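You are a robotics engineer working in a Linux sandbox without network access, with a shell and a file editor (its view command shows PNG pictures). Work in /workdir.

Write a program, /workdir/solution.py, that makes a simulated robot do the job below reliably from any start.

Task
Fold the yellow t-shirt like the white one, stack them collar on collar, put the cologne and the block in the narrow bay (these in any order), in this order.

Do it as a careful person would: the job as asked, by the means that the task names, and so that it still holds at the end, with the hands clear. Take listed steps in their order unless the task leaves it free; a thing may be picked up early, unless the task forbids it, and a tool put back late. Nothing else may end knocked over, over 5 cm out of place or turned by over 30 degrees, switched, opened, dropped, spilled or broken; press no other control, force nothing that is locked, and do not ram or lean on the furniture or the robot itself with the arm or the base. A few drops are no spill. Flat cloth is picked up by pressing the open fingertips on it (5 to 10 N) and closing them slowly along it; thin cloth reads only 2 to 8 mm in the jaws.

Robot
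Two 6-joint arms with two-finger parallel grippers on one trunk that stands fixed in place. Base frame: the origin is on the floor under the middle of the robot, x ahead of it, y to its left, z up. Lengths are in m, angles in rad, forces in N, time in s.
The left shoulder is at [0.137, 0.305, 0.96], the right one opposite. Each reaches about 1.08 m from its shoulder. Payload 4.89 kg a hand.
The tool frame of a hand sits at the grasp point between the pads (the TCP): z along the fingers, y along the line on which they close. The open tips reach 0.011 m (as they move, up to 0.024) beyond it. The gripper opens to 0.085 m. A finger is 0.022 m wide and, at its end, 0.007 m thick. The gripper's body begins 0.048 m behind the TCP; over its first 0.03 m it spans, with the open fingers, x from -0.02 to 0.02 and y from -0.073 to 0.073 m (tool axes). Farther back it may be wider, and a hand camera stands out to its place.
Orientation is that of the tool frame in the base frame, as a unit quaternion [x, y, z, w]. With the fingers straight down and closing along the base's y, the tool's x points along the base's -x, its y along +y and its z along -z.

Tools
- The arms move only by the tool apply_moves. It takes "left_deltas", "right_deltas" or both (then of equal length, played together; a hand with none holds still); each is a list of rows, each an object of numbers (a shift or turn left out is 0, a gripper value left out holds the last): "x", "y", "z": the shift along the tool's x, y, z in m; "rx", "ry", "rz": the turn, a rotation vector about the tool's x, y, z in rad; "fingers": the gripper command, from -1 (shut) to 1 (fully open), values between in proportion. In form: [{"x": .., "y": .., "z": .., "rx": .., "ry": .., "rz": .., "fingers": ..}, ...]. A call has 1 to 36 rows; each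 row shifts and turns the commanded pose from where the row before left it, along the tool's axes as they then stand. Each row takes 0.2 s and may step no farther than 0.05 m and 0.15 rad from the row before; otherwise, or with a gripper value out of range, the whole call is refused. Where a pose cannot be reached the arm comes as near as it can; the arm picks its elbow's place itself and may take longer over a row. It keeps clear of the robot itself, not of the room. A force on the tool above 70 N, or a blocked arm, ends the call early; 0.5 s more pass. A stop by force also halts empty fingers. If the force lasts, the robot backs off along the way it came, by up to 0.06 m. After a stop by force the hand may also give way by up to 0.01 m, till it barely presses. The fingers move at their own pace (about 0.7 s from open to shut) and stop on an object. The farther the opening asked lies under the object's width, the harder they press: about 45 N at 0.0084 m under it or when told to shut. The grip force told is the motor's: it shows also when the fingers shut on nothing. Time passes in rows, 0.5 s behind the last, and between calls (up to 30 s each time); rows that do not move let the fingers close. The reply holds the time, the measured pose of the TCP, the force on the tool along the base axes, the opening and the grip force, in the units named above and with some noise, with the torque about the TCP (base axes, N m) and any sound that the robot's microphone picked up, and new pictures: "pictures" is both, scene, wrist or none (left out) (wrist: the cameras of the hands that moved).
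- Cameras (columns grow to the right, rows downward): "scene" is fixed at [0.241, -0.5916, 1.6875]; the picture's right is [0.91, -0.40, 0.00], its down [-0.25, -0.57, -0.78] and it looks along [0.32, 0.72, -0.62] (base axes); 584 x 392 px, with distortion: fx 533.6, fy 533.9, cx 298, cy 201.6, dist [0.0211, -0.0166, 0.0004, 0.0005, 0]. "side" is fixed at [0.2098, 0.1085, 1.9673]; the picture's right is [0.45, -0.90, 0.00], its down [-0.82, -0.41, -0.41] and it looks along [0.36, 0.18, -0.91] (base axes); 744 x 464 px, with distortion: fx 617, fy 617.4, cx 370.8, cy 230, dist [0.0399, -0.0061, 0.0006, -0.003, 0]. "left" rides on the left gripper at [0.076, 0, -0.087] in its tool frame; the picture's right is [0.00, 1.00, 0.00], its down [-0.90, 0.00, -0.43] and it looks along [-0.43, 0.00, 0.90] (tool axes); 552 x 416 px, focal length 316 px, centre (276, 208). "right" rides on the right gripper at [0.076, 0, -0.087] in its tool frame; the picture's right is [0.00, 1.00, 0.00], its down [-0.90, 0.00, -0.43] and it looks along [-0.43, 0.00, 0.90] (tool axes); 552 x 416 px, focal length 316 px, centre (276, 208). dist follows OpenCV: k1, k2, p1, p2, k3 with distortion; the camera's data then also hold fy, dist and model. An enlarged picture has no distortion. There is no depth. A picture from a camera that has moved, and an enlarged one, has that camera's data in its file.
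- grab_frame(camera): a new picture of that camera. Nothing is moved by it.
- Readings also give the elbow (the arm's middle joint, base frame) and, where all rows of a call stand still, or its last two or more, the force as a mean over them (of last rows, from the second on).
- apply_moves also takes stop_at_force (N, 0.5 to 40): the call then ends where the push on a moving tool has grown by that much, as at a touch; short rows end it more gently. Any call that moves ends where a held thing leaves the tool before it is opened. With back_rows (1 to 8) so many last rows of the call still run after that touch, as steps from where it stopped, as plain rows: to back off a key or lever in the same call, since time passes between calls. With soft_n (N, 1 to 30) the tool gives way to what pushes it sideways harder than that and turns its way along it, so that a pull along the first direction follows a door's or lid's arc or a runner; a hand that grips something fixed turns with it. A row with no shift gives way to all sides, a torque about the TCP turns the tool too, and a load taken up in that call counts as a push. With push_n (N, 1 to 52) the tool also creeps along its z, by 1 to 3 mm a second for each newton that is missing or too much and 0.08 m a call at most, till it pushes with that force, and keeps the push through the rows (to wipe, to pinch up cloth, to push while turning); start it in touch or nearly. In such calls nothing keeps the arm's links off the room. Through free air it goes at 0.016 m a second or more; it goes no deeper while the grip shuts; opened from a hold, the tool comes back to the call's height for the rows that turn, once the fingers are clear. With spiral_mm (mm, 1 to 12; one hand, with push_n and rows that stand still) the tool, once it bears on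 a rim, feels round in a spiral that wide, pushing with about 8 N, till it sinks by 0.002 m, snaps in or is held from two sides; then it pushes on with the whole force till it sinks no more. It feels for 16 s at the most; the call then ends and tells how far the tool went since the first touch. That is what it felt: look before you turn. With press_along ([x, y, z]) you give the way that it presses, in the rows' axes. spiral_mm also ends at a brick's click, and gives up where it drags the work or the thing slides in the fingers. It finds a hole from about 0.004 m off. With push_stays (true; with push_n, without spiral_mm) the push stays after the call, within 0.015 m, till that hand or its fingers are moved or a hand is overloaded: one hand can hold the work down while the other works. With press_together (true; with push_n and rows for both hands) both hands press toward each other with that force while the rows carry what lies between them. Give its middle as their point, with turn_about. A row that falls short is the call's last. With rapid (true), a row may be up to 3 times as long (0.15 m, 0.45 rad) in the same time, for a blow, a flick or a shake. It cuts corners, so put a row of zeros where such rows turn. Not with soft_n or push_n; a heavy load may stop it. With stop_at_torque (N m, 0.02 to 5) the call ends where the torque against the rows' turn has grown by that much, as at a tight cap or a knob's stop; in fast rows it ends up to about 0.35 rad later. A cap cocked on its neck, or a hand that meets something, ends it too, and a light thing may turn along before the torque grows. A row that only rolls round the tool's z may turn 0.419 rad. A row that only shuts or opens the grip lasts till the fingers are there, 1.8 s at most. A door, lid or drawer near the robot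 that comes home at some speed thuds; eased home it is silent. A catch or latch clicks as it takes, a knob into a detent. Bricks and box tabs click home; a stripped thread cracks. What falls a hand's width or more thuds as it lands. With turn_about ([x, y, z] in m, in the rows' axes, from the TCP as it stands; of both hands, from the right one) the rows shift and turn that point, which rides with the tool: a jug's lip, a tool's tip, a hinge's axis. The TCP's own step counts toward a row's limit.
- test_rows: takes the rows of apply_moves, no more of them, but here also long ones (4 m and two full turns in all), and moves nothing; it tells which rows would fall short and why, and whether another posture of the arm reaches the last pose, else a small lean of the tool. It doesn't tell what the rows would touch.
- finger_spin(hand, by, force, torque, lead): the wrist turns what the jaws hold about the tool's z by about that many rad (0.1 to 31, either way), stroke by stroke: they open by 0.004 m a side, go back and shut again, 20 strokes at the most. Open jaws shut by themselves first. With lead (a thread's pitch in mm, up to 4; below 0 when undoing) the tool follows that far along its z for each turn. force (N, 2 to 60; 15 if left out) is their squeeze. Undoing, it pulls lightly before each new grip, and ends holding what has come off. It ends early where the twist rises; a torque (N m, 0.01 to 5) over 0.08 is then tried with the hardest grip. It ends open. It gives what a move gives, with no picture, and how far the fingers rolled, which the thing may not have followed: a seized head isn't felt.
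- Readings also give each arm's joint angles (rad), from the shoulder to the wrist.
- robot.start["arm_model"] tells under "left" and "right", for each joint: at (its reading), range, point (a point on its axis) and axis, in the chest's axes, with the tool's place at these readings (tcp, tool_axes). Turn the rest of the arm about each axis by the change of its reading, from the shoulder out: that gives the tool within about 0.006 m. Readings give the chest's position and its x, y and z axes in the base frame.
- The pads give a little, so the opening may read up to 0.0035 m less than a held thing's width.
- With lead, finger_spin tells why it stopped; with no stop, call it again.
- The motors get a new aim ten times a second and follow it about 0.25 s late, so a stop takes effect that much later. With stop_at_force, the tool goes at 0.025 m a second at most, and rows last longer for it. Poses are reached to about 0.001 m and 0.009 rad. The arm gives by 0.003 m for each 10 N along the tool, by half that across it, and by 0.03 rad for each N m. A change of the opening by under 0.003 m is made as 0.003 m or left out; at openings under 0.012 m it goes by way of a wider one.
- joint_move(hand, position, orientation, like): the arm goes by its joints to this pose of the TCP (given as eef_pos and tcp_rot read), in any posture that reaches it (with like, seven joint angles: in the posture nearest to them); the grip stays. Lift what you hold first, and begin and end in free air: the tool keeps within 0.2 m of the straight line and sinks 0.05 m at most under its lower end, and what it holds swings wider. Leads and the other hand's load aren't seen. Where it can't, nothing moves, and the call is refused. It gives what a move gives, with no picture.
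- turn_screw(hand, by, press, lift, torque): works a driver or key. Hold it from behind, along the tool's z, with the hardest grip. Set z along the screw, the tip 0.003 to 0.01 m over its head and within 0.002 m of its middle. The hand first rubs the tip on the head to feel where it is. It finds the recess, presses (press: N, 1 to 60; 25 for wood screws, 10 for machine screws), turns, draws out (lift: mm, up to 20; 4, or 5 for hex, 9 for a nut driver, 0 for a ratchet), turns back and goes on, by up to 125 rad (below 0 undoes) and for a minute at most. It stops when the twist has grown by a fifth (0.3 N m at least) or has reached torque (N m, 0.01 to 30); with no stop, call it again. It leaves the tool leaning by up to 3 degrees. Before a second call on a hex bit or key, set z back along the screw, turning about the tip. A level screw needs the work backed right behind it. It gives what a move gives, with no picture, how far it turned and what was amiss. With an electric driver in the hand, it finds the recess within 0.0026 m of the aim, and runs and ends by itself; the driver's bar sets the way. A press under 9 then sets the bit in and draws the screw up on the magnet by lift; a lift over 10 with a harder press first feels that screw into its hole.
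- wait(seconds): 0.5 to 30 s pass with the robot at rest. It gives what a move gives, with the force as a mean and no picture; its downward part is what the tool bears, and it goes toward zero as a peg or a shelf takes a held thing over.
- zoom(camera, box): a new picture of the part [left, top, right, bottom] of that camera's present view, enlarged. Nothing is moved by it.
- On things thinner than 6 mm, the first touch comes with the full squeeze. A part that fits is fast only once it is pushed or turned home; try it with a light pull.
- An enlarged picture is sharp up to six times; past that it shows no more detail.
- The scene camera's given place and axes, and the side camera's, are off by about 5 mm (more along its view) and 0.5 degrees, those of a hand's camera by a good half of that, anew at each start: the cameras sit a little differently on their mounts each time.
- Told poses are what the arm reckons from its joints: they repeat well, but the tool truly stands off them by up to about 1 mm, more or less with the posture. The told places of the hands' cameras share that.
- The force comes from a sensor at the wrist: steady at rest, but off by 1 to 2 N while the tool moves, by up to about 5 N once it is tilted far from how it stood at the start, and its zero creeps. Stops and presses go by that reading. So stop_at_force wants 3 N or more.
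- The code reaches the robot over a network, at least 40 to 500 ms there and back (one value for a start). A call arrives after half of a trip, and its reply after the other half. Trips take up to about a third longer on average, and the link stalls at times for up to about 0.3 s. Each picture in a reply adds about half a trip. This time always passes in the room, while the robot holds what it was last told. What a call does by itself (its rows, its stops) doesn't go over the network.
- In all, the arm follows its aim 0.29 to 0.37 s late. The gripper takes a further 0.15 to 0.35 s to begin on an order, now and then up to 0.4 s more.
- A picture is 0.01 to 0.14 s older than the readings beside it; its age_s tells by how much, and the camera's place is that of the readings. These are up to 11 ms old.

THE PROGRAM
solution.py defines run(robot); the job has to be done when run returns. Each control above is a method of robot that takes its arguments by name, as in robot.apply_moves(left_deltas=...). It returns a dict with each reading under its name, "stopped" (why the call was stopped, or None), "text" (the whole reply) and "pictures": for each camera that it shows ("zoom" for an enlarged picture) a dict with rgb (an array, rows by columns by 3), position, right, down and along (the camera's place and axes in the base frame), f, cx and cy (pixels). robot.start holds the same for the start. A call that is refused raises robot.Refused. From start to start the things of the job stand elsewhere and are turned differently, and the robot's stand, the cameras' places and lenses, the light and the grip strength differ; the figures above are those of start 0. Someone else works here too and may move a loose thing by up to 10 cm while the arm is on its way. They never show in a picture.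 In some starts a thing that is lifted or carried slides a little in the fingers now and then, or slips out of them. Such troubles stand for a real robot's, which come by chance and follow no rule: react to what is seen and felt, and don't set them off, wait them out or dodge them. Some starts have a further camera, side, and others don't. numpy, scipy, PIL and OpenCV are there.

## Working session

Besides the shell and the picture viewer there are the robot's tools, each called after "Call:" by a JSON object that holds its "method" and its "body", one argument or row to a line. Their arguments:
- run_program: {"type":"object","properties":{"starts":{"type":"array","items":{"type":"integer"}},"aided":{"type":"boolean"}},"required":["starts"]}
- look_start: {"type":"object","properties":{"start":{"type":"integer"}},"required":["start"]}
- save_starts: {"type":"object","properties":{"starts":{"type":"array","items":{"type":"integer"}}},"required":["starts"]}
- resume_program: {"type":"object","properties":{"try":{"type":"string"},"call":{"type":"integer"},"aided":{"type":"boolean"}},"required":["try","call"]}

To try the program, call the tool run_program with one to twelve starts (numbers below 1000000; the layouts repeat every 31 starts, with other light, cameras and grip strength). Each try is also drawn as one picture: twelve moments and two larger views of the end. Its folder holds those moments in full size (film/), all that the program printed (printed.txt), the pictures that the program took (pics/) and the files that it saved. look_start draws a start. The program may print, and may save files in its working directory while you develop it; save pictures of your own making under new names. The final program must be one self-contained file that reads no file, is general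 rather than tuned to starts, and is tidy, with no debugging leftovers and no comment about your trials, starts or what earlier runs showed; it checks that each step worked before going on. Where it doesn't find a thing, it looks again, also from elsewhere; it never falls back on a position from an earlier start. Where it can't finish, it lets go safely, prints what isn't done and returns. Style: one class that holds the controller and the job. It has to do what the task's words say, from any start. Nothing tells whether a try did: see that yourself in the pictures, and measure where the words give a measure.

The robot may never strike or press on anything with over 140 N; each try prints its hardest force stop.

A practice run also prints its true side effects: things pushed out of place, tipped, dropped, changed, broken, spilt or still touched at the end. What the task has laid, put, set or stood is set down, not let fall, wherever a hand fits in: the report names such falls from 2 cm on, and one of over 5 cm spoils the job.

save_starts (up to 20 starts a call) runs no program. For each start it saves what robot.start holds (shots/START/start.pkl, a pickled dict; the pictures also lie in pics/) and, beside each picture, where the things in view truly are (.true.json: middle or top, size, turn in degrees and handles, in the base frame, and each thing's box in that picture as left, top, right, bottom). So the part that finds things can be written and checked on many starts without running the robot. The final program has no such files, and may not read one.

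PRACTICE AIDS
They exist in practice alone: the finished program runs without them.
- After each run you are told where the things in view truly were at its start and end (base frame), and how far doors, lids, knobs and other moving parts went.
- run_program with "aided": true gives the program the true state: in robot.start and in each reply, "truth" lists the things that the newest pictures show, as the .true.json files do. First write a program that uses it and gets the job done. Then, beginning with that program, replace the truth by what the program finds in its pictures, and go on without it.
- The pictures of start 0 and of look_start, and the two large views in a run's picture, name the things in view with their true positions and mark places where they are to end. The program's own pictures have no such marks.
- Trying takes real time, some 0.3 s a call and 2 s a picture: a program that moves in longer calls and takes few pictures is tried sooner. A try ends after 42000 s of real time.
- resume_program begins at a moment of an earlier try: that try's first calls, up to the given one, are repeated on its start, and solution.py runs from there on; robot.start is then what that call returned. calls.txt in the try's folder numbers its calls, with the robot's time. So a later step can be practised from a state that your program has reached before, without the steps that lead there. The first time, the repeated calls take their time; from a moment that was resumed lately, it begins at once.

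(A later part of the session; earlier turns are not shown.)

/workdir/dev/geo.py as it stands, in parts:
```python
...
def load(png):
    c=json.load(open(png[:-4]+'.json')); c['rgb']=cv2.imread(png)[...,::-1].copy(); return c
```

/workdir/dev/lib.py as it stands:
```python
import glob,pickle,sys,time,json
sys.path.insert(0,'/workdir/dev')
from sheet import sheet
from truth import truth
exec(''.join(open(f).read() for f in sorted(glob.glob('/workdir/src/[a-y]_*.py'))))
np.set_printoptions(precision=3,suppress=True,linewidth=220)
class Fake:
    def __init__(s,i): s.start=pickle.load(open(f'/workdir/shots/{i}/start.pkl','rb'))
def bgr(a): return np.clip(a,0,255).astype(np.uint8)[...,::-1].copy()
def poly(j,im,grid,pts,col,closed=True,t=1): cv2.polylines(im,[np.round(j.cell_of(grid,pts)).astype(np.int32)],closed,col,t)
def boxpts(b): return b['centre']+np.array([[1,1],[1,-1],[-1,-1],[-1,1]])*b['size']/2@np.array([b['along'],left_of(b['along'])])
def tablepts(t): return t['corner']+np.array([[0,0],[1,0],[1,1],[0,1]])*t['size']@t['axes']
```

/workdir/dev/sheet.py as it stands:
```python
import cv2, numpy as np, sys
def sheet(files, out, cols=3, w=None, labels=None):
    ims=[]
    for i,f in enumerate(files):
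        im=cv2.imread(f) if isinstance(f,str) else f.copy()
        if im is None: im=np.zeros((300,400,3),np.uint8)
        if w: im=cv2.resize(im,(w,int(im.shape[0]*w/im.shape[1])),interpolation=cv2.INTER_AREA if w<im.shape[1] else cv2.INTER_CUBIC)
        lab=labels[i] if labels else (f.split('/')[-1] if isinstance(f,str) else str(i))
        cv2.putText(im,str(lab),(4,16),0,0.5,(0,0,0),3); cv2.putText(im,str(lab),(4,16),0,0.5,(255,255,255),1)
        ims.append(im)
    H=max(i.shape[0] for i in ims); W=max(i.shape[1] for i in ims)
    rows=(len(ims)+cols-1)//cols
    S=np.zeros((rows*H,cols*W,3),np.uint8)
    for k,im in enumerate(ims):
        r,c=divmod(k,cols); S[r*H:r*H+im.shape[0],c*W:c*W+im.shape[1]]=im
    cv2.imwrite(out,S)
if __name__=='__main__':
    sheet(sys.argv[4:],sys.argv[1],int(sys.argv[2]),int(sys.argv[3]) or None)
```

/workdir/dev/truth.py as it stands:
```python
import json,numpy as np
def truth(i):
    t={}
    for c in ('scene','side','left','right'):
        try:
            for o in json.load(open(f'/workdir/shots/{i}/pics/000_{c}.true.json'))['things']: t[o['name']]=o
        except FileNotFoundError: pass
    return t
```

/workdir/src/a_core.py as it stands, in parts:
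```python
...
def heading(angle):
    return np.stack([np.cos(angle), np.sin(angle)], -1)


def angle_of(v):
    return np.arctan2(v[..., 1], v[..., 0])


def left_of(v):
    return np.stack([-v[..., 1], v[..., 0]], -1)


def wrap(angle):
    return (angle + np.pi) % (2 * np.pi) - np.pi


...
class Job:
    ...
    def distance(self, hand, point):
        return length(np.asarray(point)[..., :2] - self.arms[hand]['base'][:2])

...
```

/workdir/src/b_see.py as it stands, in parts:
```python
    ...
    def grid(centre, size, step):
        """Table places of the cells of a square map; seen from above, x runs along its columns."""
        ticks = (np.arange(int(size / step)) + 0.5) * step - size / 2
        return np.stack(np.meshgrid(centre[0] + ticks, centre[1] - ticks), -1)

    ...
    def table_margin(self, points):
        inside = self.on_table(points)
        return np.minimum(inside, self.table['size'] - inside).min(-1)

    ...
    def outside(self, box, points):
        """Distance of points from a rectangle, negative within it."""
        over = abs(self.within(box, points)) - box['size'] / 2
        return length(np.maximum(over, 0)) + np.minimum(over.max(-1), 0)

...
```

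View /workdir/view/a.png

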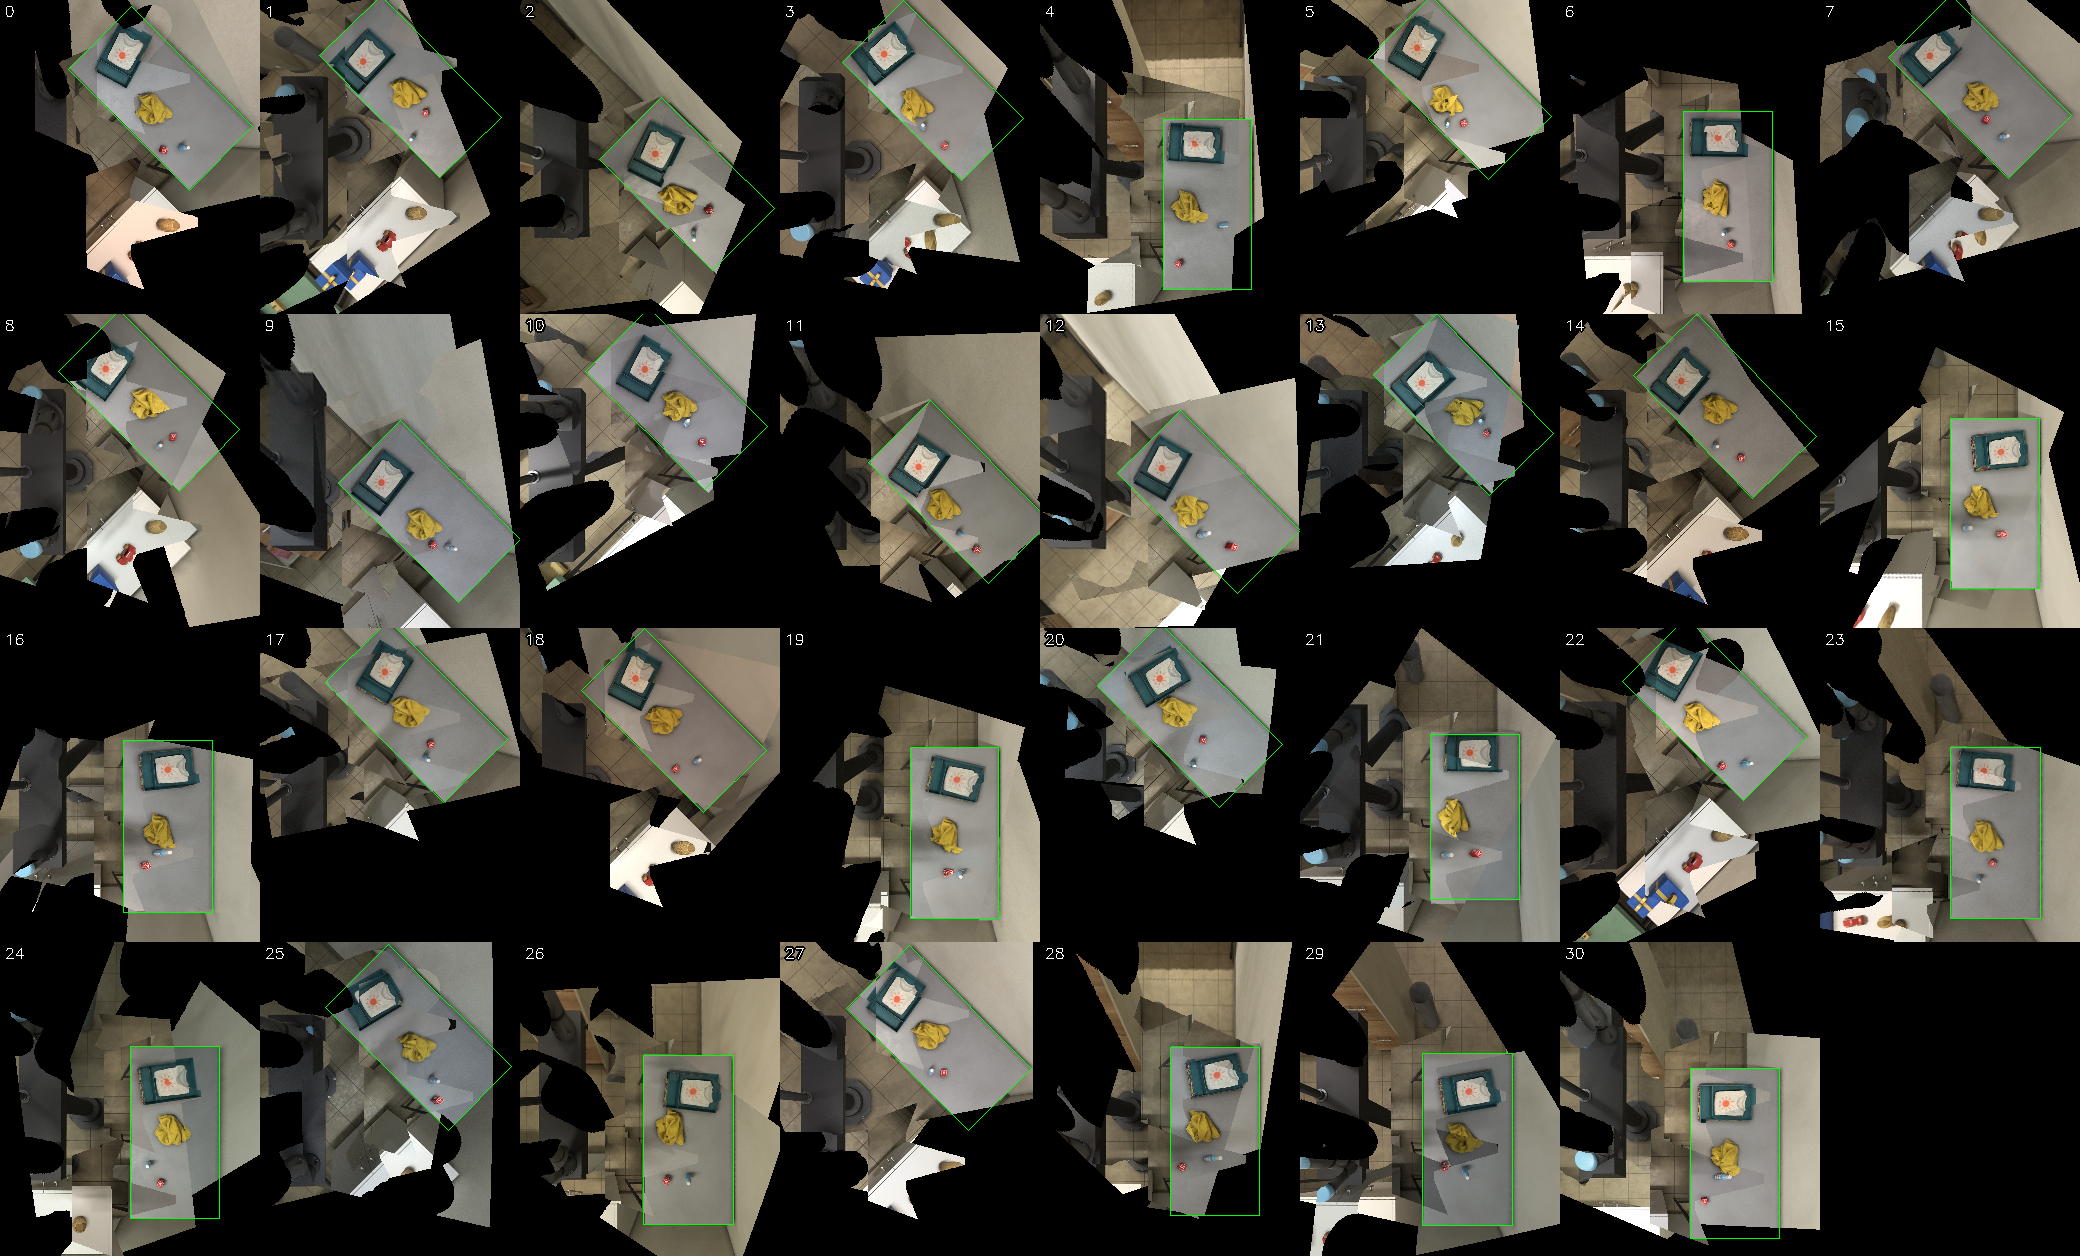

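```bash
cd /workdir; cat > dev/t_room.py <<'E'
from lib import *
T=pickle.load(open('/workdir/dev/tables.pkl','rb'))
def setup(i):
    j=Job(Fake(i)); j.z=0.74; j.table=T[i]; t=truth(i); b=t['narrow bay']; d=heading(np.radians(b['yaw'])); c=np.array(b['top'][:2])
    j.tray=dict(centre=c+0.14*d,along=d,size=np.array([0.362,0.246])); j.pile=dict(centre=c+0.177*d,along=d,size=np.array([0.229,0.189]))
    j.bay=dict(centre=c,along=left_of(d),size=np.array([0.24,0.076])); return j,t
if __name__=='__main__':
  ims=[]
  for i in range(31):
    j,t=setup(i)
    uv=np.stack(np.meshgrid(np.arange(0.2,1.2,0.015),np.arange(-0.1,0.62,0.015)),-1).reshape(-1,2); M=j.table['corner']+uv@j.table['axes']
    g=j.grid([0.8,0],1.8,0.007); im=np.zeros(g.shape[:2]+(3,),np.uint8); poly(j,im,g,tablepts(j.table),(200,200,200)); poly(j,im,g,boxpts(j.tray),(200,200,0))
    out=[]
    for name,sep,trav,foot,col in(('hem',0.27,0.33,[(0.01,.15),(-.22,.15),(-.23,.2),(-.32,.24),(-.38,.07)],(0,255,255)),('slv',0.42,0.28,[(0.01,.23),(-.08,.2),(-.33,.15)],(0,100,255))):
        F=np.array(foot+[(a,-b) for a,b in foot[::-1]]); Fd=np.concatenate([np.linspace(a,b,4) for a,b in zip(F,np.roll(F,-1,0))])
        res=[]
        for th in np.radians(np.arange(-180,180,10)):
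            d=heading(th); A=np.array([d,left_of(d)]); P=M[:,None]+Fd@A
            room=np.minimum(j.table_margin(P).min(1),j.outside(j.tray,P).min(1)-0.01)
            for s in(1,-1):
                r=np.max([j.distance(h,M+k*s*sep/2*A[1]-b*d) for h,k in(('left',1),('right',-1)) for b in(0,trav)],0)
                far=np.minimum(j.distance('left',P),j.distance('right',P)).max(1)
                sl=np.minimum(np.minimum(room,1.04-r),1.04-far); k=sl.argmax(); res.append((sl[k],s,th,M[k],A))
        for s in(1,-1):
            b=max([r for r in res if r[1]==s],key=lambda r:r[0]); out.append('%s%+d %.3f@%4.0f'%(name,s,b[0],np.degrees(wrap(b[2]-angle_of(j.table['axes'][0])))))
            if s==1: poly(j,im,g,b[3]+F@b[4],col)
    print(i,' | '.join(out)); ims.append(im[:,30:220])
  sheet(ims,'/workdir/view/a.png',11)
E
python3 dev/t_room.py
```

```text
0 hem+1 0.050@ -15 | hem-1 0.051@-165 | slv+1 0.055@  15 | slv-1 0.057@ 165
1 hem+1 0.036@ -14 | hem-1 0.047@-164 | slv+1 0.071@  16 | slv-1 0.071@-175
2 hem+1 0.010@ 105 | hem-1 0.007@ -95 | slv+1 0.003@  65 | slv-1 0.011@ -86
3 hem+1 0.043@ -15 | hem-1 0.049@-165 | slv+1 0.076@  15 | slv-1 0.075@ 175
4 hem+1 0.024@ 120 | hem-1 0.021@ -60 | slv+1 0.034@ 110 | slv-1 0.053@ -80
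5 hem+1 0.019@ -15 | hem-1 0.029@-165 | slv+1 0.058@  15 | slv-1 0.055@-175
6 hem+1 0.031@ 110 | hem-1 0.026@ -60 | slv+1 0.043@ 100 | slv-1 0.060@ -80
7 hem+1 0.021@ -15 | hem-1 0.026@-165 | slv+1 0.051@  15 | slv-1 0.052@-175
8 hem+1 0.039@ -15 | hem-1 0.049@-165 | slv+1 0.075@  15 | slv-1 0.072@-175
9 hem+1 0.025@ 105 | hem-1 0.020@-105 | slv+1 0.023@  85 | slv-1 0.026@ -75
10 hem+1 0.021@ -15 | hem-1 0.027@-165 | slv+1 0.039@  15 | slv-1 0.045@ 165
11 hem+1 -0.005@ -75 | hem-1 -0.005@ -75 | slv+1 -0.016@  15 | slv-1 -0.016@  15
12 hem+1 0.024@ 105 | hem-1 0.028@ -95 | slv+1 0.031@  55 | slv-1 0.027@ -85
13 hem+1 0.021@ -14 | hem-1 0.022@-164 | slv+1 0.021@  16 | slv-1 0.031@ 176
14 hem+1 0.018@  -4 | hem-1 0.023@-164 | slv+1 0.027@  16 | slv-1 0.031@ 176
15 hem+1 0.012@ 110 | hem-1 0.004@ -70 | slv+1 0.023@ 100 | slv-1 0.040@ -90
16 hem+1 0.027@ 110 | hem-1 0.024@ -60 | slv+1 0.038@ 100 | slv-1 0.056@ -80
17 hem+1 0.019@ -15 | hem-1 0.029@-175 | slv+1 0.045@  15 | slv-1 0.052@ 175
18 hem+1 0.051@ -15 | hem-1 0.051@-165 | slv+1 0.070@  15 | slv-1 0.075@ 165
19 hem+1 -0.003@ 120 | hem-1 -0.004@ -20 | slv+1 0.007@ 110 | slv-1 0.025@ -90
20 hem+1 0.048@ -15 | hem-1 0.051@-165 | slv+1 0.060@  15 | slv-1 0.075@ 165
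21 hem+1 0.013@ 100 | hem-1 0.014@ -80 | slv+1 0.038@ 100 | slv-1 0.040@ -90
22 hem+1 0.023@ -15 | hem-1 0.031@-165 | slv+1 0.067@  15 | slv-1 0.053@-175
23 hem+1 0.001@ 110 | hem-1 -0.004@ -60 | slv+1 0.014@ 100 | slv-1 0.032@ -80
24 hem+1 0.012@ 110 | hem-1 0.004@ -70 | slv+1 0.022@ 100 | slv-1 0.036@ -80
25 hem+1 0.045@ -15 | hem-1 0.049@-165 | slv+1 0.054@  15 | slv-1 0.073@ 165
26 hem+1 0.015@ 120 | hem-1 0.016@ -20 | slv+1 0.034@ 110 | slv-1 0.045@ -80
27 hem+1 0.046@  -5 | hem-1 0.053@-165 | slv+1 0.058@  15 | slv-1 0.065@ 175
28 hem+1 0.012@ 110 | hem-1 0.012@ -70 | slv+1 0.029@ 100 | slv-1 0.040@ -90
29 hem+1 0.024@ 120 | hem-1 0.015@ -30 | slv+1 0.034@ 110 | slv-1 0.045@ -80
30 hem+1 -0.010@  90 | hem-1 -0.012@ -50 | slv+1 0.006@ 160 | slv-1 0.016@ -70
```

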